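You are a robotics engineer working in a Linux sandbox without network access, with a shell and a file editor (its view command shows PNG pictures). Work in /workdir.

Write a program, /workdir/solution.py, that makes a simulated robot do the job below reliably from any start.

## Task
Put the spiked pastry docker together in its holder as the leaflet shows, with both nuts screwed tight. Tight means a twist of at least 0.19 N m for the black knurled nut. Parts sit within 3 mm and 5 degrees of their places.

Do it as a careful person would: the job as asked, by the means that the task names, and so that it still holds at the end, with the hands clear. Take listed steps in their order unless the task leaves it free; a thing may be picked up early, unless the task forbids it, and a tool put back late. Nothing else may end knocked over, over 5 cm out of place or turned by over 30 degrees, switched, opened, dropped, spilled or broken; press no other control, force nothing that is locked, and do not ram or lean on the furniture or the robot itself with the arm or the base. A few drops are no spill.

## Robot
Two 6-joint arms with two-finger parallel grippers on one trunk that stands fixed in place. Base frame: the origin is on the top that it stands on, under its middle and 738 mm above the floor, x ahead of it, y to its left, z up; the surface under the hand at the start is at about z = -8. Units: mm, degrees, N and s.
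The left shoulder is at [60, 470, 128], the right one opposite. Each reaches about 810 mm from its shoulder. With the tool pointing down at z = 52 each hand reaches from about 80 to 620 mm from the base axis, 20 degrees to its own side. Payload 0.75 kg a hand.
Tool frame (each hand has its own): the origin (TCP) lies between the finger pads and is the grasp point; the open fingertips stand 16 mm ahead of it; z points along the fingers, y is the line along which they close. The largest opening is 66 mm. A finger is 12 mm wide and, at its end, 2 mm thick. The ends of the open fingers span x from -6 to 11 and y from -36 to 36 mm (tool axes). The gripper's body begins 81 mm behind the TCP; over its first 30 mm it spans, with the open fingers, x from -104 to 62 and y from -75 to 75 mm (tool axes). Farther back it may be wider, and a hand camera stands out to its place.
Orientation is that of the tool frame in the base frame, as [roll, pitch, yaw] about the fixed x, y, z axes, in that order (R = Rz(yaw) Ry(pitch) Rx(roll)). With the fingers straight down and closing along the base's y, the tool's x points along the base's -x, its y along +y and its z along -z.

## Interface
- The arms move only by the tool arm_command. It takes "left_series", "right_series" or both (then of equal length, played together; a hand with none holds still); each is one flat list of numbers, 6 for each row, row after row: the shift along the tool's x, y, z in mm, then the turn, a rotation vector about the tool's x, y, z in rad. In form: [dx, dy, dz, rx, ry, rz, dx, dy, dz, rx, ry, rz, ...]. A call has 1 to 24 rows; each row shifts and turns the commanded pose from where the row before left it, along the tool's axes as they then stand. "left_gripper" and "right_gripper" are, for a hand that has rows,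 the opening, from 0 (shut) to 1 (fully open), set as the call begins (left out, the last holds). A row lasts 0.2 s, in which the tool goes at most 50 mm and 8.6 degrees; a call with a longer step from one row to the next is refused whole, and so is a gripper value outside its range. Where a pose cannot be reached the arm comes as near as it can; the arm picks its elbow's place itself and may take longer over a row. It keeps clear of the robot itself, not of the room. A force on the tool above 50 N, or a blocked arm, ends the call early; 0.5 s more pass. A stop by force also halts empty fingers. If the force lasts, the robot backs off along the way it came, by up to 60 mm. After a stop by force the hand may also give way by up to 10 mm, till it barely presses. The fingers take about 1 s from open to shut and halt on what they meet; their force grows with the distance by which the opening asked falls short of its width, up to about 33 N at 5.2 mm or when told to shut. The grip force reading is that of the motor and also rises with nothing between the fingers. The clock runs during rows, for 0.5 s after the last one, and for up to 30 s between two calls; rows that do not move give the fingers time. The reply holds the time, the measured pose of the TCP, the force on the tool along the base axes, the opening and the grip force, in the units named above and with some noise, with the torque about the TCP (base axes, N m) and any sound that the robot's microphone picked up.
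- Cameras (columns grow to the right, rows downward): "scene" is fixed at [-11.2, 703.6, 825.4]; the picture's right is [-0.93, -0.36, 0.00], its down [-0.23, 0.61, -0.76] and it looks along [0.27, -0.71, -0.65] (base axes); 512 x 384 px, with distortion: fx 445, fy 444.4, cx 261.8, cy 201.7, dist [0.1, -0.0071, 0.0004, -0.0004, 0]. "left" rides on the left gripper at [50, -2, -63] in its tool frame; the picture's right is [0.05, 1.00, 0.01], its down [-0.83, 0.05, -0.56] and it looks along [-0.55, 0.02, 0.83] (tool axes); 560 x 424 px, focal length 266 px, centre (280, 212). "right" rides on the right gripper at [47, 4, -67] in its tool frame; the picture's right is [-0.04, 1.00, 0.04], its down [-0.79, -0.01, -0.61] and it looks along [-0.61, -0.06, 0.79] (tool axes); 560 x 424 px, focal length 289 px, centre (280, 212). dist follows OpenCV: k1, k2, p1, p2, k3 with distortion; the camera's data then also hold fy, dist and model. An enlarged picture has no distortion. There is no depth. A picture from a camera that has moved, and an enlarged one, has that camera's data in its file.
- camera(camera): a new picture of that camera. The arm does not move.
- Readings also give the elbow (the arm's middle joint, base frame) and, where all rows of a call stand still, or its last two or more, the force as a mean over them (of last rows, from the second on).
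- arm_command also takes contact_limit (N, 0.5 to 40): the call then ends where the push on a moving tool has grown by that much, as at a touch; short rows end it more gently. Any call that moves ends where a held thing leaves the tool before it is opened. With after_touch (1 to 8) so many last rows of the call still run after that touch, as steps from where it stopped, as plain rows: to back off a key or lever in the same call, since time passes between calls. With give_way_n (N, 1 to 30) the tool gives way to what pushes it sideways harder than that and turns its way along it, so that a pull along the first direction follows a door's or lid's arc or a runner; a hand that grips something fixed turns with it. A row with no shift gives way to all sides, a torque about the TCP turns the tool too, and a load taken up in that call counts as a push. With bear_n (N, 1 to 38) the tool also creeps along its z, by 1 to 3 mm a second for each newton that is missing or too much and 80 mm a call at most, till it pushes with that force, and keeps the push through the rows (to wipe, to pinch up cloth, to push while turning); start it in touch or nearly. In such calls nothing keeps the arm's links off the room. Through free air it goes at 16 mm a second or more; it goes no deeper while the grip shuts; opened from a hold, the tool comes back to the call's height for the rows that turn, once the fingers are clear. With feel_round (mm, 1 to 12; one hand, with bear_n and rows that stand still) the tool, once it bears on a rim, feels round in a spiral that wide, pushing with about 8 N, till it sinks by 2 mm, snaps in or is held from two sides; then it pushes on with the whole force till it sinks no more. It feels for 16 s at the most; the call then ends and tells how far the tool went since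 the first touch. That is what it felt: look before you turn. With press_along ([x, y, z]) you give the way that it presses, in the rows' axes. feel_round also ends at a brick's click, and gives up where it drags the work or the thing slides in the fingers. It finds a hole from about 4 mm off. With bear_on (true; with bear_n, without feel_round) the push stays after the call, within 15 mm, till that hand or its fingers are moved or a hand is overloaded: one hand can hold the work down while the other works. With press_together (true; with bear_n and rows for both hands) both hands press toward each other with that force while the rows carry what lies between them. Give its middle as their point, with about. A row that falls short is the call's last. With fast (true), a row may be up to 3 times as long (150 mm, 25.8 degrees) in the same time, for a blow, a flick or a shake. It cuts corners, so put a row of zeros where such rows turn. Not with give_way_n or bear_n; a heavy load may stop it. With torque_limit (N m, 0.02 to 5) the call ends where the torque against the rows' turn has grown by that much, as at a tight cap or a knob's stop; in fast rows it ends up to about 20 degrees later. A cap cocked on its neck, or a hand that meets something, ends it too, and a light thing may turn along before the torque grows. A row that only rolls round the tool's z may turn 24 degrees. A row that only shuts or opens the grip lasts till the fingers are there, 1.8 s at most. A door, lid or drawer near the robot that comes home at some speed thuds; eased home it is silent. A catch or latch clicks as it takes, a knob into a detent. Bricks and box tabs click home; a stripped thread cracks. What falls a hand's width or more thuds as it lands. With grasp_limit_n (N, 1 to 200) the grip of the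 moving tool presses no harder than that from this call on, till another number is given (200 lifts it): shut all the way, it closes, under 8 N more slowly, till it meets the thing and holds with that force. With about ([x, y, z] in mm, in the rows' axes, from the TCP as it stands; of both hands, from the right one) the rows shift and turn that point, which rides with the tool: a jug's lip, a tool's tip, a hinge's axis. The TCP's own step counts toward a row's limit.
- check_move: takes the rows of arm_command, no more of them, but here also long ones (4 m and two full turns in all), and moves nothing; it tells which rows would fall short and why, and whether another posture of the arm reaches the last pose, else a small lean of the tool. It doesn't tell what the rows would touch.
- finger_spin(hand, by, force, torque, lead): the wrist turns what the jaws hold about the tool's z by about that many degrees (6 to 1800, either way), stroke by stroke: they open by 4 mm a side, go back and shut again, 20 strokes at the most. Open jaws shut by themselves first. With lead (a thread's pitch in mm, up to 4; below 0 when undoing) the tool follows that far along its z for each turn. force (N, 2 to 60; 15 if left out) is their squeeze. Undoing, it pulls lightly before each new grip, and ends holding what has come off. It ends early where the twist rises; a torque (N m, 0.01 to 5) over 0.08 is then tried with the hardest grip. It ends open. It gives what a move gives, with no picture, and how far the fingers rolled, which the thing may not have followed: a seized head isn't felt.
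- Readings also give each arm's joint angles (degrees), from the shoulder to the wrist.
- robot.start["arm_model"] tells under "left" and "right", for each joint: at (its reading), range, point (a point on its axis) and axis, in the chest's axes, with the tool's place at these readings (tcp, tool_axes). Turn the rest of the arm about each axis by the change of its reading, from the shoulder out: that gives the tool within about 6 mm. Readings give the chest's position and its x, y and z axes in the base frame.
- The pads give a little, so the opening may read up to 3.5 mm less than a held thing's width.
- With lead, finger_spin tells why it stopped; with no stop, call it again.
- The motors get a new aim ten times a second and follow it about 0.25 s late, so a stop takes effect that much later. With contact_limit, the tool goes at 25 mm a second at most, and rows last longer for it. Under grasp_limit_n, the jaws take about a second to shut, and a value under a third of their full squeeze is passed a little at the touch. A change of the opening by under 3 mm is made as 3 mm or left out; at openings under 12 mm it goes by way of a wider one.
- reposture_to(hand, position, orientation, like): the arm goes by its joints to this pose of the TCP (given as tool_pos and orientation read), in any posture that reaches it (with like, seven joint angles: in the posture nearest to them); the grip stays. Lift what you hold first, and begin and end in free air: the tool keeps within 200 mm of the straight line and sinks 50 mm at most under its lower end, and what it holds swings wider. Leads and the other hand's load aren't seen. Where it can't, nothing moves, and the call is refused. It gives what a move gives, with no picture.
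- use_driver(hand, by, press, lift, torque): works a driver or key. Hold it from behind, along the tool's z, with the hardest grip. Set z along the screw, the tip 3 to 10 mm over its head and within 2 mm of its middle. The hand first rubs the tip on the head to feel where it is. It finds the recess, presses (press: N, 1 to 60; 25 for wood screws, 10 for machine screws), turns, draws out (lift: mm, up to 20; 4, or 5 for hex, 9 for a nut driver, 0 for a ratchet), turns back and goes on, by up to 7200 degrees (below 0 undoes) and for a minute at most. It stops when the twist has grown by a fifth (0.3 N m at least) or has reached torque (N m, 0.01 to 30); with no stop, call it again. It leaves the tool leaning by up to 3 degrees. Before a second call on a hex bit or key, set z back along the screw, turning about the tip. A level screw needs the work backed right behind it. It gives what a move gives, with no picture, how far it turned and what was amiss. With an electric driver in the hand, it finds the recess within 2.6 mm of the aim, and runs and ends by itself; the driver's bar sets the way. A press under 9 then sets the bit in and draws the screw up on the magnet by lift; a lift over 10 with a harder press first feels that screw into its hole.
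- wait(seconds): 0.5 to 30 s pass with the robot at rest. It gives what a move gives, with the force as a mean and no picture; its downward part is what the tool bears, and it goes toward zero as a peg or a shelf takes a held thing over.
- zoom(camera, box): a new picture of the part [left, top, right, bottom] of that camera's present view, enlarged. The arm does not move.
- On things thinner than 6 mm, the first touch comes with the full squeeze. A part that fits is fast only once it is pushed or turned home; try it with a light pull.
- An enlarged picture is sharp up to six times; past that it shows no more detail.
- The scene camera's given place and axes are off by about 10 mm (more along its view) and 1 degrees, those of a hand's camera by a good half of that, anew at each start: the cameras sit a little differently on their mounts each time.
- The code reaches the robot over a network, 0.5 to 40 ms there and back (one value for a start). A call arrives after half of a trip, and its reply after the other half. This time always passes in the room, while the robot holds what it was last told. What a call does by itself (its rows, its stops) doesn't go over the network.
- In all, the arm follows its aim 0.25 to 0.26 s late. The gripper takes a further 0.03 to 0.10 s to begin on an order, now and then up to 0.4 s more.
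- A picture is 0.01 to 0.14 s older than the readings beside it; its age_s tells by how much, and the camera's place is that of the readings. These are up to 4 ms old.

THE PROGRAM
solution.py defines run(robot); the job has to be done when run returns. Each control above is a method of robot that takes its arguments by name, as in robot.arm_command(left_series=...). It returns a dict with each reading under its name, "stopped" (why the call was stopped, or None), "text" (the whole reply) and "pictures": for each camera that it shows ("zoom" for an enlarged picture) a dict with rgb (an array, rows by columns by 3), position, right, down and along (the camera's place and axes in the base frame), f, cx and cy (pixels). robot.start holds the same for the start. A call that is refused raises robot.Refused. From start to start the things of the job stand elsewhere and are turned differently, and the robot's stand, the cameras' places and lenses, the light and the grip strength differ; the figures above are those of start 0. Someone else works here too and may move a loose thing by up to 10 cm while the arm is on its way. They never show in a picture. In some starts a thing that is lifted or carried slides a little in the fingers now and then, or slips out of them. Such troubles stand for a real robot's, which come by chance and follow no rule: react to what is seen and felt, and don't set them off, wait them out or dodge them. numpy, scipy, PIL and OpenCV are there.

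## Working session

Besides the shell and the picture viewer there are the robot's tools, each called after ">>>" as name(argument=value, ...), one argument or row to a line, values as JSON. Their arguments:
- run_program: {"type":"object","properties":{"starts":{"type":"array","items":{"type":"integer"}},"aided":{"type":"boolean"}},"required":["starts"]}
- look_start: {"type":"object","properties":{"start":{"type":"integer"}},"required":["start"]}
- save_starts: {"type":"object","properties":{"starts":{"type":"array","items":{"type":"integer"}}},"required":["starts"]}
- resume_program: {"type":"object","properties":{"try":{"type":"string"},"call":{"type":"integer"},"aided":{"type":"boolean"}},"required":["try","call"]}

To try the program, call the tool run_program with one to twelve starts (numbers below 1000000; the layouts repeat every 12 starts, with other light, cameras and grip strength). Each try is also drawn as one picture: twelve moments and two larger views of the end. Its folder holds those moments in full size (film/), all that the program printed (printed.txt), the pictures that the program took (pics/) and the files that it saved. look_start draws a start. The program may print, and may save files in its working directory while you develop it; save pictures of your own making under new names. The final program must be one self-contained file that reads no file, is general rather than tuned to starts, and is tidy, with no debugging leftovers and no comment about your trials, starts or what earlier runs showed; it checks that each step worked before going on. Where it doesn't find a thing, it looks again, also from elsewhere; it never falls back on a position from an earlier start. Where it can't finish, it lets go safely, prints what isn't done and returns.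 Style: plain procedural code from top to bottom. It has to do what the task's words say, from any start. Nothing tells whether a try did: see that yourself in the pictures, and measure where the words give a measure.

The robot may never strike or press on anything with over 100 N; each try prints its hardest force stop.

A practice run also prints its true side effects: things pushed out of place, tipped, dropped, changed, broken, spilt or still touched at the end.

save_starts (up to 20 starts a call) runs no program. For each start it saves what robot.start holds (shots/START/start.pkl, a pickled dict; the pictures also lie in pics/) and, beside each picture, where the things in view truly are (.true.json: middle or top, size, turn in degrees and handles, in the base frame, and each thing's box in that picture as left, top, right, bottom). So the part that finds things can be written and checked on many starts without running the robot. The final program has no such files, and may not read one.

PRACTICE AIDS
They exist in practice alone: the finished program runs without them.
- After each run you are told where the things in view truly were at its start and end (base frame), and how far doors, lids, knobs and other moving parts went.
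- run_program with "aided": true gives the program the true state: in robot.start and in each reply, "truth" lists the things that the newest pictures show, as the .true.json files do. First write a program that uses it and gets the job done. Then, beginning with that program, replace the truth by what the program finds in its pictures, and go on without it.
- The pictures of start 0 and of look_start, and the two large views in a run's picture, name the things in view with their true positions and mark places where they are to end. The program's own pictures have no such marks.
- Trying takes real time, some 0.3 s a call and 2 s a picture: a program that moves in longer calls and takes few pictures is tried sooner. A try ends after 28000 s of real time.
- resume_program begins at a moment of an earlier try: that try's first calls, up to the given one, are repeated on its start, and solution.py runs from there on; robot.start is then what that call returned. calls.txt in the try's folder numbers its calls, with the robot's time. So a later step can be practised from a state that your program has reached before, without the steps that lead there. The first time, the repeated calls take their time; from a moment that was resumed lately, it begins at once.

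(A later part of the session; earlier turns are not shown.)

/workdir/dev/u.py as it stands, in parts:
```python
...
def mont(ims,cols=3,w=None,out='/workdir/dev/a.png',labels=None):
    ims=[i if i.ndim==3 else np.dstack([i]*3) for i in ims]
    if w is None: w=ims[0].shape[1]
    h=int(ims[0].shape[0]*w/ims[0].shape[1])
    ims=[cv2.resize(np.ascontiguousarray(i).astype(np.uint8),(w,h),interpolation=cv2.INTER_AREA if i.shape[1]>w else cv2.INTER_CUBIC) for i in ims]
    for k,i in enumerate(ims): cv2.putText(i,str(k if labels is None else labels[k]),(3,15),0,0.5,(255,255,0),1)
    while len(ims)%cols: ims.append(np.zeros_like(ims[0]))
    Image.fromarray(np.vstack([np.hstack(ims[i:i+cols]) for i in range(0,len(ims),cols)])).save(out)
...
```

>>> run_program(
  starts=[1200,1201,1202,1203,1204,1205],
)

```text
start 1200: the program ran to its end; ended at 1162 s after 1327 calls; force stops 0; side effects: none; picture: runs/030_start1200/film.png
truly, at the start (base frame, mm): spiked wheel middle [225.0, -403.0, 0.0], turned 76.0 degrees; blue spacer middle [336.0, -254.0, -3.0], turned -163.0 degrees; spiked wheel middle [99.0, -237.0, 0.0], turned 112.0 degrees; blue spacer middle [207.0, 19.0, -3.0], turned 54.0 degrees; spiked wheel middle [364.0, -16.0, 0.0], turned 102.0 degrees; blue spacer middle [431.0, 96.0, -3.0], turned 160.0 degrees; spiked wheel middle [283.0, -336.0, 0.0], turned -93.0 degrees; side arm middle [147.0, -348.0, 12.0], turned 127.0 degrees; black knurled nut middle [393.0, -312.0, -1.0], turned -46.0 degrees; black knurled nut middle [114.0, -84.0, -1.0], turned -104.0 degrees; clear barrel middle [335.0, 373.0, 17.0], turned -63.0 degrees; red seal ring middle [315.0, 455.0, -5.0]; chestnut paste roll middle [413.0, 432.0, 14.0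], turned -34.0 degrees; catch cup middle [229.0, 503.0, 3.0], turned -60.0 degrees; perforated die middle [199.0, 362.0, 7.0], turned -79.0 degrees; paste board middle [413.0, 432.0, -5.0], turned -34.0 degrees
truly, at the end (base frame, mm): spiked wheel middle [290.0, -114.0, 90.0], turned 125.0 degrees; spiked wheel middle [290.0, -113.0, 17.0], turned 172.0 degrees; blue spacer middle [290.0, -114.0, 29.0], turned 155.0 degrees; spiked wheel middle [290.0, -114.0, 41.0], turned -145.0 degrees; blue spacer middle [290.0, -114.0, 53.0], turned 20.0 degrees; spiked wheel middle [290.0, -114.0, 65.0], turned 81.0 degrees; side arm middle [288.0, -141.0, 103.0], turned 89.0 degrees; black knurled nut middle [288.0, -170.0, 113.0], turned 28.0 degrees; black knurled nut middle [290.0, -114.0, 113.0], turned -131.0 degrees; catch cup middle [229.0, 503.0, 3.0], turned -60.0 degrees; red seal ring middle [315.0, 455.0, -5.0]; press base middle [309.0, 620.0, 86.0], turned -92.0 degrees; clear barrel middle [335.0, 373.0, 17.0], turned -63.0 degrees; chestnut paste roll middle [413.0, 432.0, 14.0], turned -34.0 degrees; paste board middle [413.0, 432.0, -5.0], turned -34.0 degrees; perforated die middle [199.0, 362.0, 7.0], turned -79.0 degrees
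The docker is put together and both nuts are tight.

start 1201: the program ran to its end; ended at 1105 s after 1233 calls; force stops 0; side effects: none; picture: runs/030_start1201/film.png
truly, at the start (base frame, mm): spiked wheel middle [519.0, 122.0, 0.0], turned 174.0 degrees; blue spacer middle [184.0, -454.0, -3.0], turned -46.0 degrees; spiked wheel middle [348.0, 161.0, 0.0], turned -149.0 degrees; blue spacer middle [229.0, 51.0, -3.0], turned 77.0 degrees; spiked wheel middle [221.0, -117.0, 0.0], turned -29.0 degrees; blue spacer middle [248.0, -337.0, -3.0], turned 173.0 degrees; spiked wheel middle [267.0, 136.0, 0.0], turned -66.0 degrees; side arm middle [129.0, -282.0, 11.0], turned -176.0 degrees; black knurled nut middle [265.0, 24.0, -1.0], turned -139.0 degrees; black knurled nut middle [90.0, -167.0, -1.0], turned 178.0 degrees; docker frame middle [288.0, -151.0, 68.0], turned -97.0 degrees; brass thumb nut middle [364.0, 283.0, -2.0], turned -85.0 degrees; docker leaflet middle [572.0, -194.0, 121.0], turned -99.0 degrees; brass thumb nut middle [313.0, 351.0, -2.0], turned -55.0 degrees; guide bush middle [232.0, 349.0, 0.0], turned -86.0 degrees; clear barrel middle [380.0, 389.0, 16.0], turned -105.0 degrees
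truly, at the end (base frame, mm): spiked wheel middle [299.0, -60.0, 47.0], turned 142.0 degrees; spiked wheel middle [299.0, -60.0, 74.0], turned -29.0 degrees; blue spacer middle [300.0, -60.0, 60.0], turned -146.0 degrees; spiked wheel middle [299.0, -60.0, 19.0], turned -75.0 degrees; spiked wheel middle [299.0, -61.0, 102.0], turned -166.0 degrees; side arm middle [294.0, -93.0, 117.0], turned 83.0 degrees; black knurled nut middle [291.0, -124.0, 128.0], turned -4.0 degrees; black knurled nut middle [299.0, -60.0, 128.0], turned -67.0 degrees; catch cup middle [250.0, 505.0, 2.0], turned -94.0 degrees; perforated die middle [242.0, 422.0, 7.0], turned -67.0 degrees; red seal ring middle [353.0, 486.0, -5.0]; clear barrel middle [380.0, 389.0, 16.0], turned -105.0 degrees; chestnut paste roll middle [463.0, 485.0, 13.0], turned -97.0 degrees; press base middle [341.0, 670.0, 79.0], turned -63.0 degrees; brass thumb nut middle [313.0, 351.0, -2.0], turned -55.0 degrees; guide bush middle [232.0, 349.0, 0.0], turned -86.0 degrees
The docker is put together and both nuts are tight.

start 1202: the program ran to its end; ended at 1078 s after 1265 calls; force stops 0; side effects: none; picture: runs/030_start1202/film.png
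truly, at the start (base frame, mm): spiked wheel middle [363.0, -65.0, 6.0], turned 164.0 degrees; blue spacer middle [313.0, -565.0, 3.0], turned -79.0 degrees; spiked wheel middle [381.0, -183.0, 6.0], turned -52.0 degrees; blue spacer middle [145.0, -304.0, 3.0], turned 147.0 degrees; spiked wheel middle [182.0, -392.0, 6.0], turned -171.0 degrees; blue spacer middle [190.0, -201.0, 3.0], turned -172.0 degrees; spiked wheel middle [312.0, 77.0, 6.0], turned -80.0 degrees; side arm middle [267.0, -505.0, 16.0], turned -66.0 degrees; black knurled nut middle [187.0, -30.0, 5.0], turned 48.0 degrees; black knurled nut middle [180.0, -131.0, 5.0], turned 125.0 degrees; docker frame middle [295.0, -264.0, 70.0], turned -94.0 degrees; chestnut paste roll middle [437.0, 419.0, 21.0], turned -69.0 degrees; paste board middle [437.0, 419.0, 0.0], turned -69.0 degrees; docker leaflet middle [530.0, -310.0, 122.0], turned -97.0 degrees; red seal ring middle [364.0, 376.0, 1.0]; press base middle [309.0, 563.0, 92.0], turned -153.0 degrees
truly, at the end (base frame, mm): spiked wheel middle [301.0, -178.0, 24.0], turned -102.0 degrees; spiked wheel middle [301.0, -178.0, 49.0], turned -148.0 degrees; spiked wheel middle [301.0, -179.0, 101.0], turned -147.0 degrees; spiked wheel middle [301.0, -178.0, 75.0], turned 135.0 degrees; side arm middle [298.0, -209.0, 114.0], turned -95.0 degrees; black knurled nut middle [301.0, -178.0, 125.0], turned -102.0 degrees; black knurled nut middle [297.0, -238.0, 125.0], turned 38.0 degrees; short rest middle [258.0, -503.0, 5.0], turned -119.0 degrees; press base middle [309.0, 563.0, 92.0], turned -153.0 degrees; catch cup middle [281.0, 397.0, 9.0], turned -87.0 degrees; chestnut paste roll middle [437.0, 419.0, 21.0], turned -69.0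 degrees; red seal ring middle [364.0, 376.0, 1.0]; clear barrel middle [310.0, 316.0, 24.0], turned -106.0 degrees; docker frame middle [294.0, -263.0, 70.0], turned -95.0 degrees; paste board middle [437.0, 419.0, 0.0], turned -69.0 degrees; docker leaflet middle [530.0, -310.0, 122.0], turned -97.0 degrees
The docker is put together and both nuts are tight.

start 1203: the program ran to its end; ended at 1236 s after 1333 calls; force stops 0; side effects: none; picture: runs/030_start1203/film.png
truly, at the start (base frame, mm): spiked wheel middle [242.0, 126.0, 7.0], turned -13.0 degrees; blue spacer middle [208.0, -204.0, 4.0], turned 39.0 degrees; spiked wheel middle [396.0, -35.0, 7.0], turned 167.0 degrees; blue spacer middle [377.0, -166.0, 4.0], turned -47.0 degrees; spiked wheel middle [388.0, 115.0, 7.0], turned 119.0 degrees; blue spacer middle [269.0, 38.0, 4.0], turned 14.0 degrees; spiked wheel middle [286.0, -27.0, 7.0], turned 33.0 degrees; side arm middle [187.0, -292.0, 19.0], turned 171.0 degrees; black knurled nut middle [194.0, -76.0, 6.0], turned 70.0 degrees; black knurled nut middle [333.0, -450.0, 6.0], turned -15.0 degrees; docker frame middle [328.0, -176.0, 69.0], turned -88.0 degrees; docker leaflet middle [587.0, -228.0, 129.0], turned -100.0 degrees; short rest middle [194.0, -285.0, 7.0], turned -107.0 degrees; brass thumb nut middle [373.0, 265.0, 6.0], turned -83.0 degrees; guide bush middle [240.0, 315.0, 9.0], turned -107.0 degrees; brass thumb nut middle [294.0, 326.0, 6.0], turned -72.0 degrees
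truly, at the end (base frame, mm): spiked wheel middle [325.0, -93.0, 99.0], turned -10.0 degrees; spiked wheel middle [325.0, -93.0, 25.0], turned 38.0 degrees; spiked wheel middle [325.0, -93.0, 74.0], turned 81.0 degrees; blue spacer middle [325.0, -93.0, 62.0], turned 113.0 degrees; spiked wheel middle [325.0, -93.0, 49.0], turned 173.0 degrees; side arm middle [325.0, -121.0, 113.0], turned 91.0 degrees; black knurled nut middle [327.0, -151.0, 123.0], turned -176.0 degrees; black knurled nut middle [325.0, -93.0, 123.0], turned 117.0 degrees; clear barrel middle [314.0, 400.0, 26.0], turned -101.0 degrees; red seal ring middle [317.0, 504.0, 2.0]; chestnut paste roll middle [398.0, 454.0, 22.0], turned -103.0 degrees; catch cup middle [195.0, 508.0, 10.0], turned -120.0 degrees; perforated die middle [211.0, 390.0, 15.0], turned -114.0 degrees; paste board middle [398.0, 454.0, 2.0], turned -103.0 degrees; piston middle [394.0, 364.0, 44.0], turned -122.0 degrees; press base middle [264.0, 682.0, 87.0], turned -82.0 degrees
The docker is put together and both nuts are tight.

start 1204: the program ran to its end; ended at 1184 s after 1262 calls; force stops 0; side effects: none; picture: runs/030_start1204/film.png
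truly, at the start (base frame, mm): spiked wheel middle [245.0, 44.0, 1.0], turned 34.0 degrees; blue spacer middle [129.0, 39.0, -2.0], turned 115.0 degrees; spiked wheel middle [235.0, -49.0, 1.0], turned 72.0 degrees; blue spacer middle [527.0, -222.0, -2.0], turned -28.0 degrees; spiked wheel middle [193.0, -245.0, 1.0], turned 66.0 degrees; blue spacer middle [163.0, -175.0, -2.0], turned -151.0 degrees; spiked wheel middle [377.0, 129.0, 1.0], turned -108.0 degrees; side arm middle [192.0, -339.0, 12.0], turned 164.0 degrees; black knurled nut middle [404.0, -49.0, 0.0], turned 81.0 degrees; black knurled nut middle [108.0, 85.0, 0.0], turned 37.0 degrees; docker frame middle [310.0, -112.0, 63.0], turned -87.0 degrees; docker leaflet middle [566.0, 11.0, 117.0], turned -88.0 degrees; short rest middle [191.0, -332.0, 1.0], turned -111.0 degrees; brass thumb nut middle [369.0, 341.0, 0.0], turned -137.0 degrees; brass thumb nut middle [277.0, 341.0, 0.0], turned -102.0 degrees; round knob middle [433.0, 351.0, 5.0], turned -82.0 degrees
truly, at the end (base frame, mm): spiked wheel middle [307.0, -29.0, 44.0], turned 170.0 degrees; blue spacer middle [306.0, -28.0, 56.0], turned -79.0 degrees; spiked wheel middle [307.0, -29.0, 94.0], turned 26.0 degrees; spiked wheel middle [307.0, -29.0, 19.0], turned -149.0 degrees; spiked wheel middle [307.0, -29.0, 69.0], turned -126.0 degrees; side arm middle [308.0, -58.0, 107.0], turned 92.0 degrees; black knurled nut middle [309.0, -87.0, 118.0], turned -21.0 degrees; black knurled nut middle [307.0, -29.0, 118.0], turned -134.0 degrees; clear barrel middle [312.0, 458.0, 17.0], turned -99.0 degrees; red seal ring middle [259.0, 521.0, -3.0]; perforated die middle [242.0, 426.0, 9.0], turned -72.0 degrees; chestnut paste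 roll middle [394.0, 564.0, 13.0], turned -96.0 degrees; piston middle [402.0, 479.0, 34.0], turned -112.0 degrees; paste board middle [394.0, 564.0, -5.0], turned -96.0 degrees; catch cup middle [166.0, 588.0, 4.0], turned -36.0 degrees; brass thumb nut middle [277.0, 341.0, 0.0], turned -102.0 degrees
The docker is put together and both nuts are tight.

start 1205: the program ran to its end; ended at 1207 s after 1492 calls; force stops 0; side effects: none; picture: runs/030_start1205/film.png
truly, at the start (base frame, mm): spiked wheel middle [105.0, -25.0, 4.0], turned 102.0 degrees; blue spacer middle [241.0, -186.0, 1.0], turned 77.0 degrees; spiked wheel middle [447.0, -46.0, 4.0], turned 5.0 degrees; blue spacer middle [444.0, -265.0, 1.0], turned 15.0 degrees; spiked wheel middle [392.0, -388.0, 4.0], turned 74.0 degrees; blue spacer middle [325.0, 42.0, 1.0], turned 21.0 degrees; spiked wheel middle [317.0, 191.0, 4.0], turned -37.0 degrees; side arm middle [238.0, -453.0, 16.0], turned -158.0 degrees; black knurled nut middle [165.0, -290.0, 3.0], turned 59.0 degrees; black knurled nut middle [368.0, -575.0, 3.0], turned 132.0 degrees; chestnut paste roll middle [452.0, 423.0, 18.0], turned -115.0 degrees; piston middle [400.0, 349.0, 38.0], turned -94.0 degrees; paste board middle [452.0, 423.0, -2.0], turned -115.0 degrees; docker frame middle [333.0, -223.0, 64.0], turned -88.0 degrees; red seal ring middle [303.0, 466.0, -1.0]; press leaflet middle [570.0, 601.0, 124.0], turned -88.0 degrees
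truly, at the end (base frame, mm): spiked wheel middle [330.0, -142.0, 93.0], turned 40.0 degrees; spiked wheel middle [330.0, -142.0, 45.0], turned 128.0 degrees; spiked wheel middle [330.0, -142.0, 21.0], turned -140.0 degrees; blue spacer middle [330.0, -142.0, 81.0], turned -69.0 degrees; spiked wheel middle [330.0, -142.0, 69.0], turned 131.0 degrees; side arm middle [331.0, -170.0, 106.0], turned -89.0 degrees; black knurled nut middle [332.0, -198.0, 117.0], turned -19.0 degrees; black knurled nut middle [331.0, -142.0, 117.0], turned 89.0 degrees; press base middle [307.0, 593.0, 86.0], turned -88.0 degrees; red seal ring middle [303.0, 466.0, -1.0]; short rest middle [232.0, -448.0, 4.0], turned -53.0 degrees; catch cup middle [226.0, 451.0, 7.0], turned -103.0 degrees; chestnut paste roll middle [452.0, 423.0, 18.0], turned -115.0 degrees; clear barrel middle [290.0, 324.0, 21.0], turned -77.0 degrees; piston middle [400.0, 349.0, 38.0], turned -94.0 degrees; perforated die middle [170.0, 357.0, 11.0], turned -61.0 degrees
The docker is put together and both nuts are tight.
```

```bash
cd /workdir/runs; sed -n '300,303p' 030_start1205/calls.txt | cut -c1-300; for d in 030_*; do echo $d $(awk '{print $2,$3,$4}' $d/calls.txt | grep -oE 'arm_command|zoom|camera|check_move|reposture_to' | sort | uniq -c | tr '\n' ' '); grep -iE 'stop|left the|thud|crack' $d/calls.txt | cut -c1-200 | head -5; done
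```

```text
300 262.5 s arm_command
301 263.2 s arm_command
302 264.6 s arm_command
303 270.0 s arm_command
030_start1200 1003 arm_command 22 camera 88 check_move 214 zoom
030_start1201 906 arm_command 23 camera 107 check_move 197 zoom
030_start1202 901 arm_command 22 camera 134 check_move 208 zoom
030_start1203 1073 arm_command 22 camera 17 check_move 221 zoom
030_start1204 1008 arm_command 22 camera 13 check_move 219 zoom
030_start1205 1004 arm_command 22 camera 256 check_move 1 reposture_to 209 zoom
```

View /workdir/runs/030_start1205/film.png

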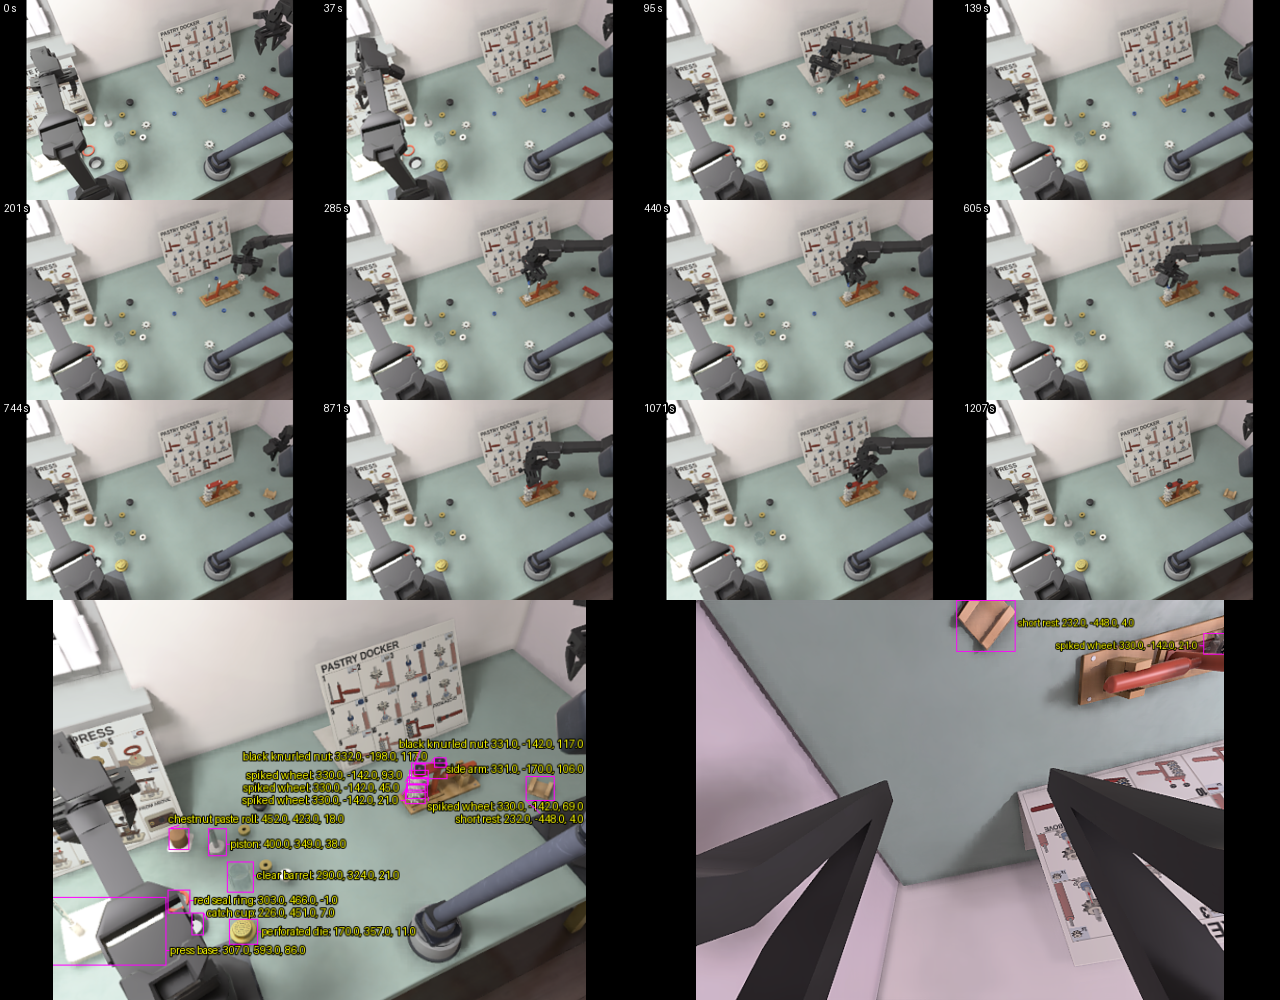

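```bash
cd /workdir/runs && grep -B5 -A3 reposture 030_start1205/calls.txt | tr '\n' ';'
```

```text
364 327.2 s arm_command;365 328.6 s arm_command;366 329.4 s arm_command;367 330.7 s arm_command;368 332.2 s arm_command;369 333.0 s reposture_to;370 338.3 s arm_command;371 339.0 s arm_command;372 339.8 s arm_command;
```

>>> run_program(
  starts=[1206,1207,1208,1209,1210,1211],
)

```text
start 1206: the program ran to its end; ended at 1072 s after 1152 calls; force stops 0; side effects: none; picture: runs/031_start1206/film.png
truly, at the start (base frame, mm): spiked wheel middle [209.0, 166.0, 3.0], turned 17.0 degrees; blue spacer middle [410.0, -50.0, 0.0], turned -122.0 degrees; spiked wheel middle [151.0, -157.0, 3.0], turned -12.0 degrees; blue spacer middle [334.0, 31.0, 0.0], turned 174.0 degrees; spiked wheel middle [335.0, 122.0, 3.0], turned -54.0 degrees; blue spacer middle [134.0, 24.0, 0.0], turned -147.0 degrees; spiked wheel middle [220.0, -309.0, 3.0], turned 18.0 degrees; side arm middle [220.0, -399.0, 14.0], turned 25.0 degrees; black knurled nut middle [343.0, -263.0, 2.0], turned 113.0 degrees; black knurled nut middle [378.0, -147.0, 2.0], turned 10.0 degrees; docker frame middle [282.0, -149.0, 66.0], turned -95.0 degrees; clear barrel middle [342.0, 395.0, 20.0], turned -75.0 degrees; perforated die middle [247.0, 428.0, 9.0], turned -115.0 degrees; red seal ring middle [359.0, 483.0, -2.0]; catch cup middle [235.0, 523.0, 5.0], turned -76.0 degrees; chestnut paste roll middle [449.0, 455.0, 16.0], turned -96.0 degrees
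truly, at the end (base frame, mm): spiked wheel middle [289.0, -64.0, 71.0], turned -164.0 degrees; spiked wheel middle [290.0, -65.0, 20.0], turned 76.0 degrees; spiked wheel middle [289.0, -65.0, 97.0], turned 105.0 degrees; spiked wheel middle [290.0, -65.0, 46.0], turned -149.0 degrees; side arm middle [287.0, -94.0, 111.0], turned 84.0 degrees; black knurled nut middle [290.0, -64.0, 121.0], turned 149.0 degrees; black knurled nut middle [284.0, -123.0, 121.0], turned 112.0 degrees; catch cup middle [235.0, 523.0, 5.0], turned -76.0 degrees; perforated die middle [247.0, 428.0, 9.0], turned -115.0 degrees; clear barrel middle [342.0, 395.0, 20.0], turned -75.0 degrees; red seal ring middle [359.0, 483.0, -2.0]; short rest middle [220.0, -399.0, 2.0], turned -65.0 degrees; chestnut paste roll middle [449.0, 455.0, 16.0], turned -96.0 degrees; press base middle [404.0, 648.0, 79.0], turned -76.0 degrees; paste board middle [449.0, 455.0, -3.0], turned -96.0 degrees; guide bush middle [214.0, 327.0, 4.0], turned -118.0 degrees
The docker is put together and both nuts are tight.

start 1207: the program ran to its end; ended at 1180 s after 1356 calls; force stops 0; side effects: none; picture: runs/031_start1207/film.png
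truly, at the start (base frame, mm): spiked wheel middle [261.0, 249.0, 0.0], turned -5.0 degrees; blue spacer middle [201.0, -237.0, -4.0], turned 139.0 degrees; spiked wheel middle [122.0, -75.0, 0.0], turned 159.0 degrees; blue spacer middle [379.0, 186.0, -4.0], turned 44.0 degrees; spiked wheel middle [412.0, 50.0, 0.0], turned -112.0 degrees; blue spacer middle [150.0, -191.0, -4.0], turned -113.0 degrees; spiked wheel middle [281.0, -417.0, 0.0], turned 85.0 degrees; side arm middle [205.0, -139.0, 9.0], turned -110.0 degrees; black knurled nut middle [391.0, -66.0, -1.0], turned 20.0 degrees; black knurled nut middle [298.0, -256.0, -1.0], turned -122.0 degrees; docker frame middle [294.0, -64.0, 66.0], turned -92.0 degrees; docker leaflet middle [563.0, -116.0, 120.0], turned -89.0 degrees; short rest middle [195.0, -138.0, -2.0], turned -63.0 degrees; brass thumb nut middle [331.0, 365.0, -2.0], turned -116.0 degrees; round knob middle [425.0, 354.0, 4.0], turned -84.0 degrees
truly, at the end (base frame, mm): spiked wheel middle [298.0, 26.0, 45.0], turned 49.0 degrees; spiked wheel middle [298.0, 26.0, 18.0], turned 166.0 degrees; blue spacer middle [298.0, 26.0, 32.0], turned 71.0 degrees; spiked wheel middle [298.0, 26.0, 72.0], turned -85.0 degrees; spiked wheel middle [298.0, 26.0, 99.0], turned -145.0 degrees; side arm middle [296.0, -5.0, 113.0], turned -93.0 degrees; black knurled nut middle [295.0, -36.0, 125.0], turned 169.0 degrees; black knurled nut middle [298.0, 26.0, 125.0], turned -42.0 degrees; clear barrel middle [331.0, 513.0, 14.0], turned -50.0 degrees; perforated die middle [205.0, 486.0, 5.0], turned -95.0 degrees; brass thumb nut middle [296.0, 435.0, -2.0], turned -51.0 degrees; red seal ring middle [361.0, 586.0, -6.0]; catch cup middle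 [191.0, 568.0, 1.0], turned -69.0 degrees; piston middle [456.0, 475.0, 35.0], turned -116.0 degrees; brass thumb nut middle [331.0, 365.0, -2.0], turned -116.0 degrees; guide bush middle [177.0, 402.0, 0.0], turned -77.0 degrees
The docker is put together and both nuts are tight.

start 1208: the program ran to its end; ended at 1062 s after 1357 calls; force stops 0; side effects: none; picture: runs/031_start1208/film.png
truly, at the start (base frame, mm): spiked wheel middle [389.0, -443.0, 5.0], turned -103.0 degrees; blue spacer middle [433.0, -356.0, 1.0], turned -50.0 degrees; spiked wheel middle [349.0, -152.0, 5.0], turned 70.0 degrees; blue spacer middle [391.0, -326.0, 1.0], turned 56.0 degrees; spiked wheel middle [374.0, 17.0, 5.0], turned 75.0 degrees; blue spacer middle [230.0, -372.0, 1.0], turned 103.0 degrees; spiked wheel middle [256.0, -54.0, 5.0], turned -25.0 degrees; side arm middle [338.0, -565.0, 16.0], turned -26.0 degrees; black knurled nut middle [161.0, -200.0, 4.0], turned -145.0 degrees; black knurled nut middle [189.0, -279.0, 4.0], turned 51.0 degrees; press leaflet middle [533.0, 517.0, 126.0], turned -86.0 degrees; docker frame middle [321.0, -314.0, 73.0], turned -86.0 degrees; chestnut paste roll middle [367.0, 394.0, 18.0], turned -139.0 degrees; paste board middle [367.0, 394.0, -2.0], turned -139.0 degrees; long sleeve middle [382.0, 695.0, 49.0], turned -86.0 degrees; short rest middle [338.0, -565.0, 4.0], turned -116.0 degrees
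truly, at the end (base frame, mm): spiked wheel middle [316.0, -223.0, 24.0], turned 41.0 degrees; spiked wheel middle [316.0, -223.0, 106.0], turned 74.0 degrees; spiked wheel middle [316.0, -222.0, 78.0], turned 27.0 degrees; spiked wheel middle [315.0, -223.0, 51.0], turned 92.0 degrees; side arm middle [317.0, -255.0, 121.0], turned 94.0 degrees; black knurled nut middle [316.0, -223.0, 132.0], turned 45.0 degrees; black knurled nut middle [319.0, -286.0, 132.0], turned -111.0 degrees; press base middle [269.0, 501.0, 92.0], turned -86.0 degrees; short rest middle [338.0, -564.0, 4.0], turned -116.0 degrees; chestnut paste roll middle [367.0, 394.0, 18.0], turned -139.0 degrees; docker frame middle [321.0, -314.0, 73.0], turned -87.0 degrees; press leaflet middle [533.0, 517.0, 126.0], turned -86.0 degrees; long sleeve middle [382.0, 695.0, 49.0], turned -86.0 degrees; paste board middle [367.0, 394.0, -2.0], turned -139.0 degrees; barrel shelf middle [253.0, 674.0, 15.0], turned 4.0 degrees; red seal ring middle [300.0, 345.0, -1.0]
The docker is put together and both nuts are tight.

start 1209: the program ran to its end; ended at 1097 s after 1149 calls; force stops 0; side effects: none; picture: runs/031_start1209/film.png
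truly, at the start (base frame, mm): spiked wheel middle [476.0, 173.0, 4.0], turned 16.0 degrees; blue spacer middle [291.0, -162.0, 1.0], turned 101.0 degrees; spiked wheel middle [295.0, -536.0, 4.0], turned -159.0 degrees; blue spacer middle [437.0, -191.0, 1.0], turned 81.0 degrees; spiked wheel middle [421.0, 11.0, 4.0], turned -35.0 degrees; blue spacer middle [94.0, -218.0, 1.0], turned -7.0 degrees; spiked wheel middle [434.0, -121.0, 4.0], turned -156.0 degrees; side arm middle [241.0, -418.0, 15.0], turned 60.0 degrees; black knurled nut middle [269.0, -65.0, 3.0], turned 165.0 degrees; black knurled nut middle [192.0, -188.0, 3.0], turned -11.0 degrees; chestnut paste roll middle [384.0, 509.0, 18.0], turned -115.0 degrees; docker frame middle [347.0, -203.0, 71.0], turned -84.0 degrees; piston middle [416.0, 404.0, 36.0], turned -67.0 degrees; paste board middle [384.0, 509.0, -3.0], turned -115.0 degrees; clear barrel middle [330.0, 365.0, 21.0], turned -123.0 degrees; press leaflet middle [530.0, 636.0, 118.0], turned -84.0 degrees
truly, at the end (base frame, mm): spiked wheel middle [339.0, -112.0, 104.0], turned 40.0 degrees; spiked wheel middle [339.0, -111.0, 23.0], turned -3.0 degrees; spiked wheel middle [339.0, -111.0, 77.0], turned -108.0 degrees; spiked wheel middle [339.0, -112.0, 50.0], turned 82.0 degrees; side arm middle [342.0, -144.0, 119.0], turned 95.0 degrees; black knurled nut middle [345.0, -175.0, 131.0], turned -120.0 degrees; black knurled nut middle [339.0, -112.0, 131.0], turned -12.0 degrees; chestnut paste roll middle [384.0, 509.0, 18.0], turned -115.0 degrees; red seal ring middle [300.0, 460.0, -2.0]; press base middle [292.0, 621.0, 80.0], turned -114.0 degrees; short rest middle [247.0, -410.0, 3.0], turned -51.0 degrees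; catch cup middle [194.0, 466.0, 6.0], turned -100.0 degrees; paste board middle [384.0, 509.0, -3.0], turned -115.0 degrees; clear barrel middle [330.0, 365.0, 21.0], turned -123.0 degrees; piston middle [416.0, 404.0, 36.0], turned -67.0 degrees; press leaflet middle [530.0, 636.0, 118.0], turned -84.0 degrees
The docker is put together and both nuts are tight.

start 1210: the program ran to its end; ended at 1083 s after 1168 calls; force stops 0; side effects: none; picture: runs/031_start1210/film.png
truly, at the start (base frame, mm): spiked wheel middle [340.0, 50.0, 5.0], turned -71.0 degrees; blue spacer middle [183.0, -24.0, 2.0], turned -116.0 degrees; spiked wheel middle [235.0, 85.0, 5.0], turned 104.0 degrees; blue spacer middle [95.0, 12.0, 2.0], turned 45.0 degrees; spiked wheel middle [269.0, -127.0, 5.0], turned -72.0 degrees; blue spacer middle [140.0, -92.0, 2.0], turned -178.0 degrees; spiked wheel middle [434.0, -114.0, 5.0], turned -141.0 degrees; side arm middle [483.0, -385.0, 16.0], turned -127.0 degrees; black knurled nut middle [215.0, -253.0, 4.0], turned 17.0 degrees; black knurled nut middle [158.0, -189.0, 4.0], turned 120.0 degrees; docker frame middle [359.0, -154.0, 73.0], turned -83.0 degrees; short rest middle [489.0, -371.0, 4.0], turned -98.0 degrees; brass thumb nut middle [280.0, 285.0, 4.0], turned -97.0 degrees; brass thumb nut middle [360.0, 283.0, 4.0], turned -81.0 degrees; docker leaflet middle [616.0, -19.0, 128.0], turned -89.0 degrees; guide bush middle [182.0, 292.0, 5.0], turned -33.0 degrees
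truly, at the end (base frame, mm): spiked wheel middle [348.0, -63.0, 79.0], turned -165.0 degrees; blue spacer middle [348.0, -62.0, 65.0], turned -7.0 degrees; spiked wheel middle [348.0, -62.0, 52.0], turned 29.0 degrees; blue spacer middle [348.0, -63.0, 93.0], turned -54.0 degrees; spiked wheel middle [348.0, -62.0, 24.0], turned 45.0 degrees; blue spacer middle [348.0, -62.0, 38.0], turned -67.0 degrees; spiked wheel middle [348.0, -63.0, 107.0], turned -93.0 degrees; side arm middle [351.0, -95.0, 122.0], turned -84.0 degrees; black knurled nut middle [355.0, -126.0, 133.0], turned 149.0 degrees; black knurled nut middle [348.0, -62.0, 133.0], turned -134.0 degrees; red seal ring middle [295.0, 505.0, -1.0]; chestnut paste roll middle [410.0, 516.0, 16.0], turned -48.0 degrees; catch cup middle [219.0, 463.0, 6.0], turned -55.0 degrees; clear barrel middle [332.0, 376.0, 22.0], turned -98.0 degrees; paste board middle [410.0, 516.0, -2.0], turned -48.0 degrees; perforated die middle [199.0, 386.0, 10.0], turned -118.0 degrees
The docker is put together and both nuts are tight.

start 1211: the program ran to its end; ended at 1183 s after 1493 calls; force stops 0; side effects: none; picture: runs/031_start1211/film.png
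truly, at the start (base frame, mm): spiked wheel middle [217.0, -306.0, -1.0], turned -10.0 degrees; blue spacer middle [85.0, -271.0, -4.0], turned 93.0 degrees; spiked wheel middle [239.0, -132.0, -1.0], turned 161.0 degrees; blue spacer middle [165.0, -328.0, -4.0], turned -122.0 degrees; spiked wheel middle [164.0, -186.0, -1.0], turned -5.0 degrees; blue spacer middle [177.0, 147.0, -4.0], turned 146.0 degrees; spiked wheel middle [311.0, 97.0, -1.0], turned -146.0 degrees; side arm middle [341.0, -399.0, 11.0], turned -69.0 degrees; black knurled nut middle [382.0, -212.0, -2.0], turned -134.0 degrees; black knurled nut middle [175.0, -6.0, -2.0], turned 36.0 degrees; catch cup middle [308.0, 436.0, 2.0], turned -138.0 degrees; clear barrel middle [376.0, 385.0, 14.0], turned -91.0 degrees; perforated die middle [238.0, 377.0, 7.0], turned -112.0 degrees; short rest middle [332.0, -408.0, -1.0], turned -143.0 degrees; red seal ring middle [387.0, 499.0, -6.0]; piston middle [454.0, 382.0, 33.0], turned -110.0 degrees
truly, at the end (base frame, mm): spiked wheel middle [315.0, -95.0, 46.0], turned -104.0 degrees; spiked wheel middle [316.0, -96.0, 74.0], turned 108.0 degrees; spiked wheel middle [315.0, -96.0, 19.0], turned 77.0 degrees; blue spacer middle [316.0, -95.0, 88.0], turned 110.0 degrees; spiked wheel middle [316.0, -96.0, 102.0], turned 108.0 degrees; side arm middle [311.0, -127.0, 116.0], turned -97.0 degrees; black knurled nut middle [308.0, -159.0, 128.0], turned -17.0 degrees; black knurled nut middle [316.0, -96.0, 128.0], turned -168.0 degrees; catch cup middle [308.0, 436.0, 2.0], turned -138.0 degrees; red seal ring middle [387.0, 499.0, -6.0]; clear barrel middle [376.0, 385.0, 14.0], turned -91.0 degrees; short rest middle [332.0, -408.0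, -1.0], turned -143.0 degrees; perforated die middle [238.0, 377.0, 7.0], turned -112.0 degrees; press base middle [395.0, 624.0, 81.0], turned -96.0 degrees; piston middle [454.0, 382.0, 33.0], turned -110.0 degrees; chestnut paste roll middle [508.0, 471.0, 12.0], turned -50.0 degrees
The docker is put together and both nuts are tight.
```

```bash
cd /workdir/dev; cmp main.py ../solution.py && cmp ../solution.py ../runs/031_start1211/solution.py && cmp ../solution.py ../runs/030_start1200/solution.py && echo "same file in all tries"; grep -nE 'truth|open\(|pickle|import |print\(' ../solution.py; ls ../runs/031_start1211/film | tr '\n' ' '; python - <<'E'
from u import *
ims=[];lab=[]
for d in sorted(glob.glob('/workdir/runs/03[01]_start*')):
    z=sorted(glob.glob(d+'/pics/*zoom.png'),key=lambda f:int(os.path.basename(f).split('_')[0]))
    print(d[-4:],len(z),os.path.basename(z[-1]),'wide pictures',open(d+'/calls.txt').read().count('camera'),'repostures',open(d+'/calls.txt').read().count('reposture'))
    ims.append(np.array(Image.open(z[-1]).convert('RGB')));lab.append(d[-4:])
mont(ims,4,380,labels=lab)
E
tail -16 ../runs/031_start1209/calls.txt
```

```text
same file in all tries
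11:from contextlib import suppress
12:from itertools import combinations, product
13:from types import SimpleNamespace as Record
15:import cv2
16:import numpy as np
17:from scipy.spatial import KDTree
18:from scipy.spatial.transform import Rotation
1142:        print("The docker is put together and both nuts are tight.")
1144:        print(f"Not finished: {trouble}. Still to be fitted: {', '.join(kind for kind, _, _ in steps)}.")
00_0s.png 01_41s.png 02_95s.png 03_137s.png 04_200s.png 05_280s.png 06_430s.png 07_593s.png 08_735s.png 09_861s.png 10_1060s.png 11_1183s.png 1200 214 1382_zoom.png wide pictures 22 repostures 0
1201 197 1288_zoom.png wide pictures 23 repostures 0
1202 208 1320_zoom.png wide pictures 22 repostures 0
1203 221 1388_zoom.png wide pictures 22 repostures 0
1204 219 1317_zoom.png wide pictures 22 repostures 0
1205 209 1548_zoom.png wide pictures 22 repostures 1
1206 210 1207_zoom.png wide pictures 22 repostures 0
1207 209 1410_zoom.png wide pictures 22 repostures 3
1208 202 1411_zoom.png wide pictures 22 repostures 0
1209 206 1203_zoom.png wide pictures 22 repostures 0
1210 224 1220_zoom.png wide pictures 22 repostures 0
1211 200 1549_zoom.png wide pictures 22 repostures 0
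1134 1076.3 s arm_command
1135 1077.1 s arm_command
1136 1077.8 s arm_command
1137 1078.6 s arm_command
1138 1079.5 s arm_command
1139 1080.3 s arm_command
1140 1081.0 s arm_command
1141 1081.8 s arm_command
1142 1083.1 s arm_command
1143 1085.9 s arm_command
1144 1085.9 s zoom
1145 1089.9 s arm_command
1146 1090.0 s zoom
1147 1095.5 s arm_command
1148 1096.5 s arm_command
1149 1097.4 s arm_command
```

View /workdir/dev/a.png

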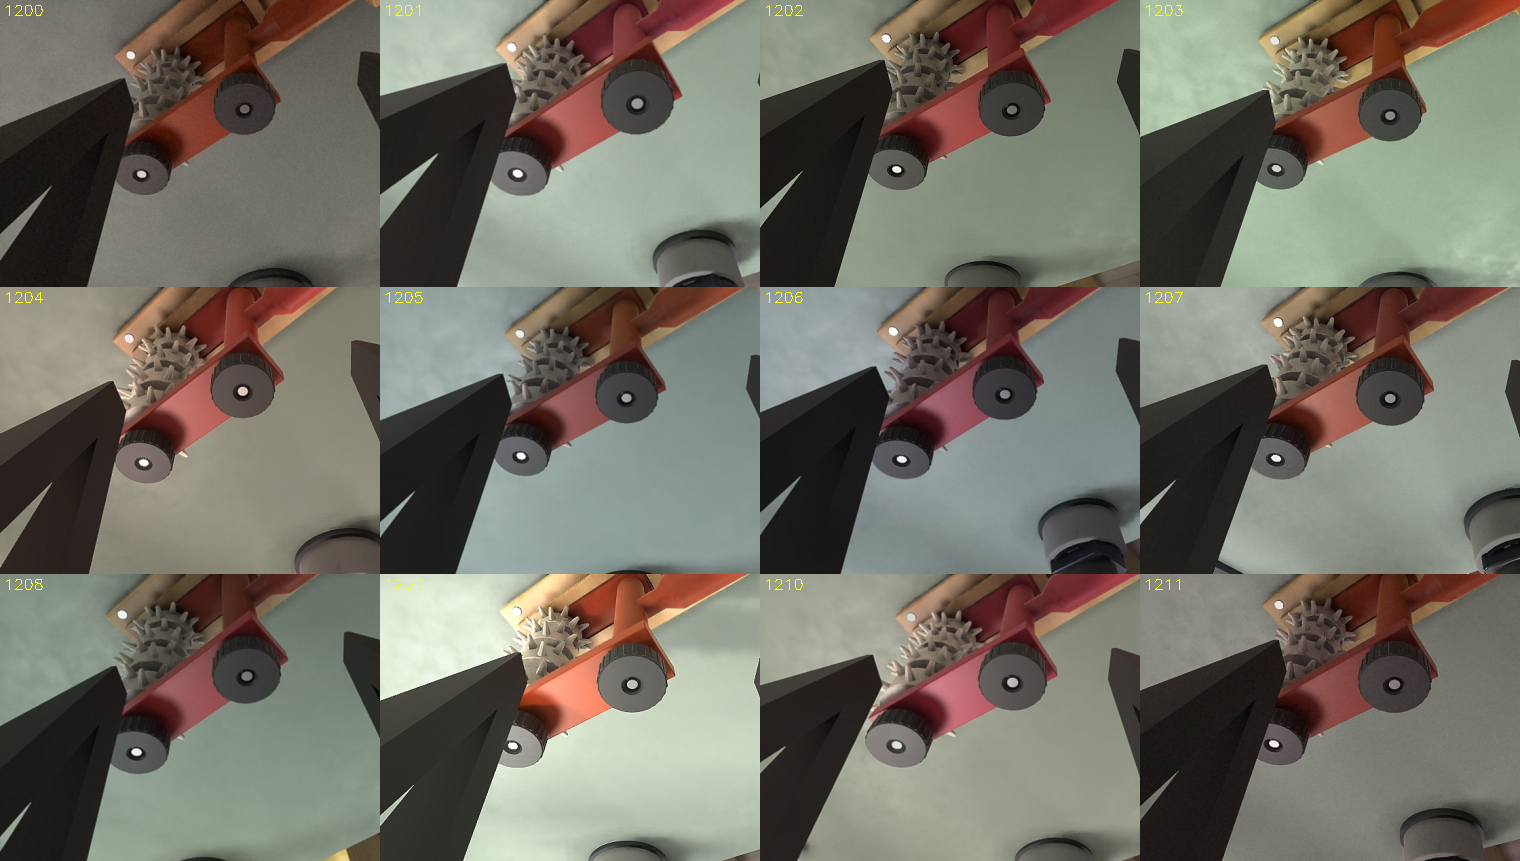

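```bash
cd /workdir && cmp solution.py dev/main.py && echo same && python -c "import ast;ast.parse(open('solution.py').read());print('parses')" && wc -l solution.py && grep -nE "truth|open\(|pickle|imwrite|\.save\(|np\.load|TODO|DEBUG" solution.py; sed -n 1,25p solution.py
```

```text
same
parses
1147 solution.py
"""Puts the spiked pastry docker together in its holder.

Both hand cameras survey the table. Their sightings give the places of the parts and also the errors of
the arms and cameras. Then four wheels with a spacer between each two go on the axle, the side arm goes
over both studs, and a nut is screwed tight on each stud.

Lengths are in mm, with z = 0 on the table top. A pose is a 4 x 4 matrix. That of a part lies in the
middle of its top face and includes the kit's scale; that of the frame lies on the table under the axle,
with x toward the post.
"""
from contextlib import suppress
from itertools import combinations, product
from types import SimpleNamespace as Record

import cv2
import numpy as np
from scipy.spatial import KDTree
from scipy.spatial.transform import Rotation

# The kit at scale 1. The wall is how far down a part's side shows, the grip what the fingers read on it.
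PARTS = {"wheel": Record(radius=16.8, height=16, hole=5.9, wall=0, grip=48.5, lies=16),
         "spacer": Record(radius=10.8, height=10, hole=5.9, wall=9.6, grip=20, lies=10),
         "nut": Record(radius=12.6, height=14, hole=3.8, wall=10.8, grip=24.5, lies=14),
         "side arm": Record(radius=43, height=8, hole=3.7, wall=8, grip=25, lies=23)}
STACK = ["wheel", "spacer", "wheel", "spacer", "wheel", "spacer", "wheel"]
```

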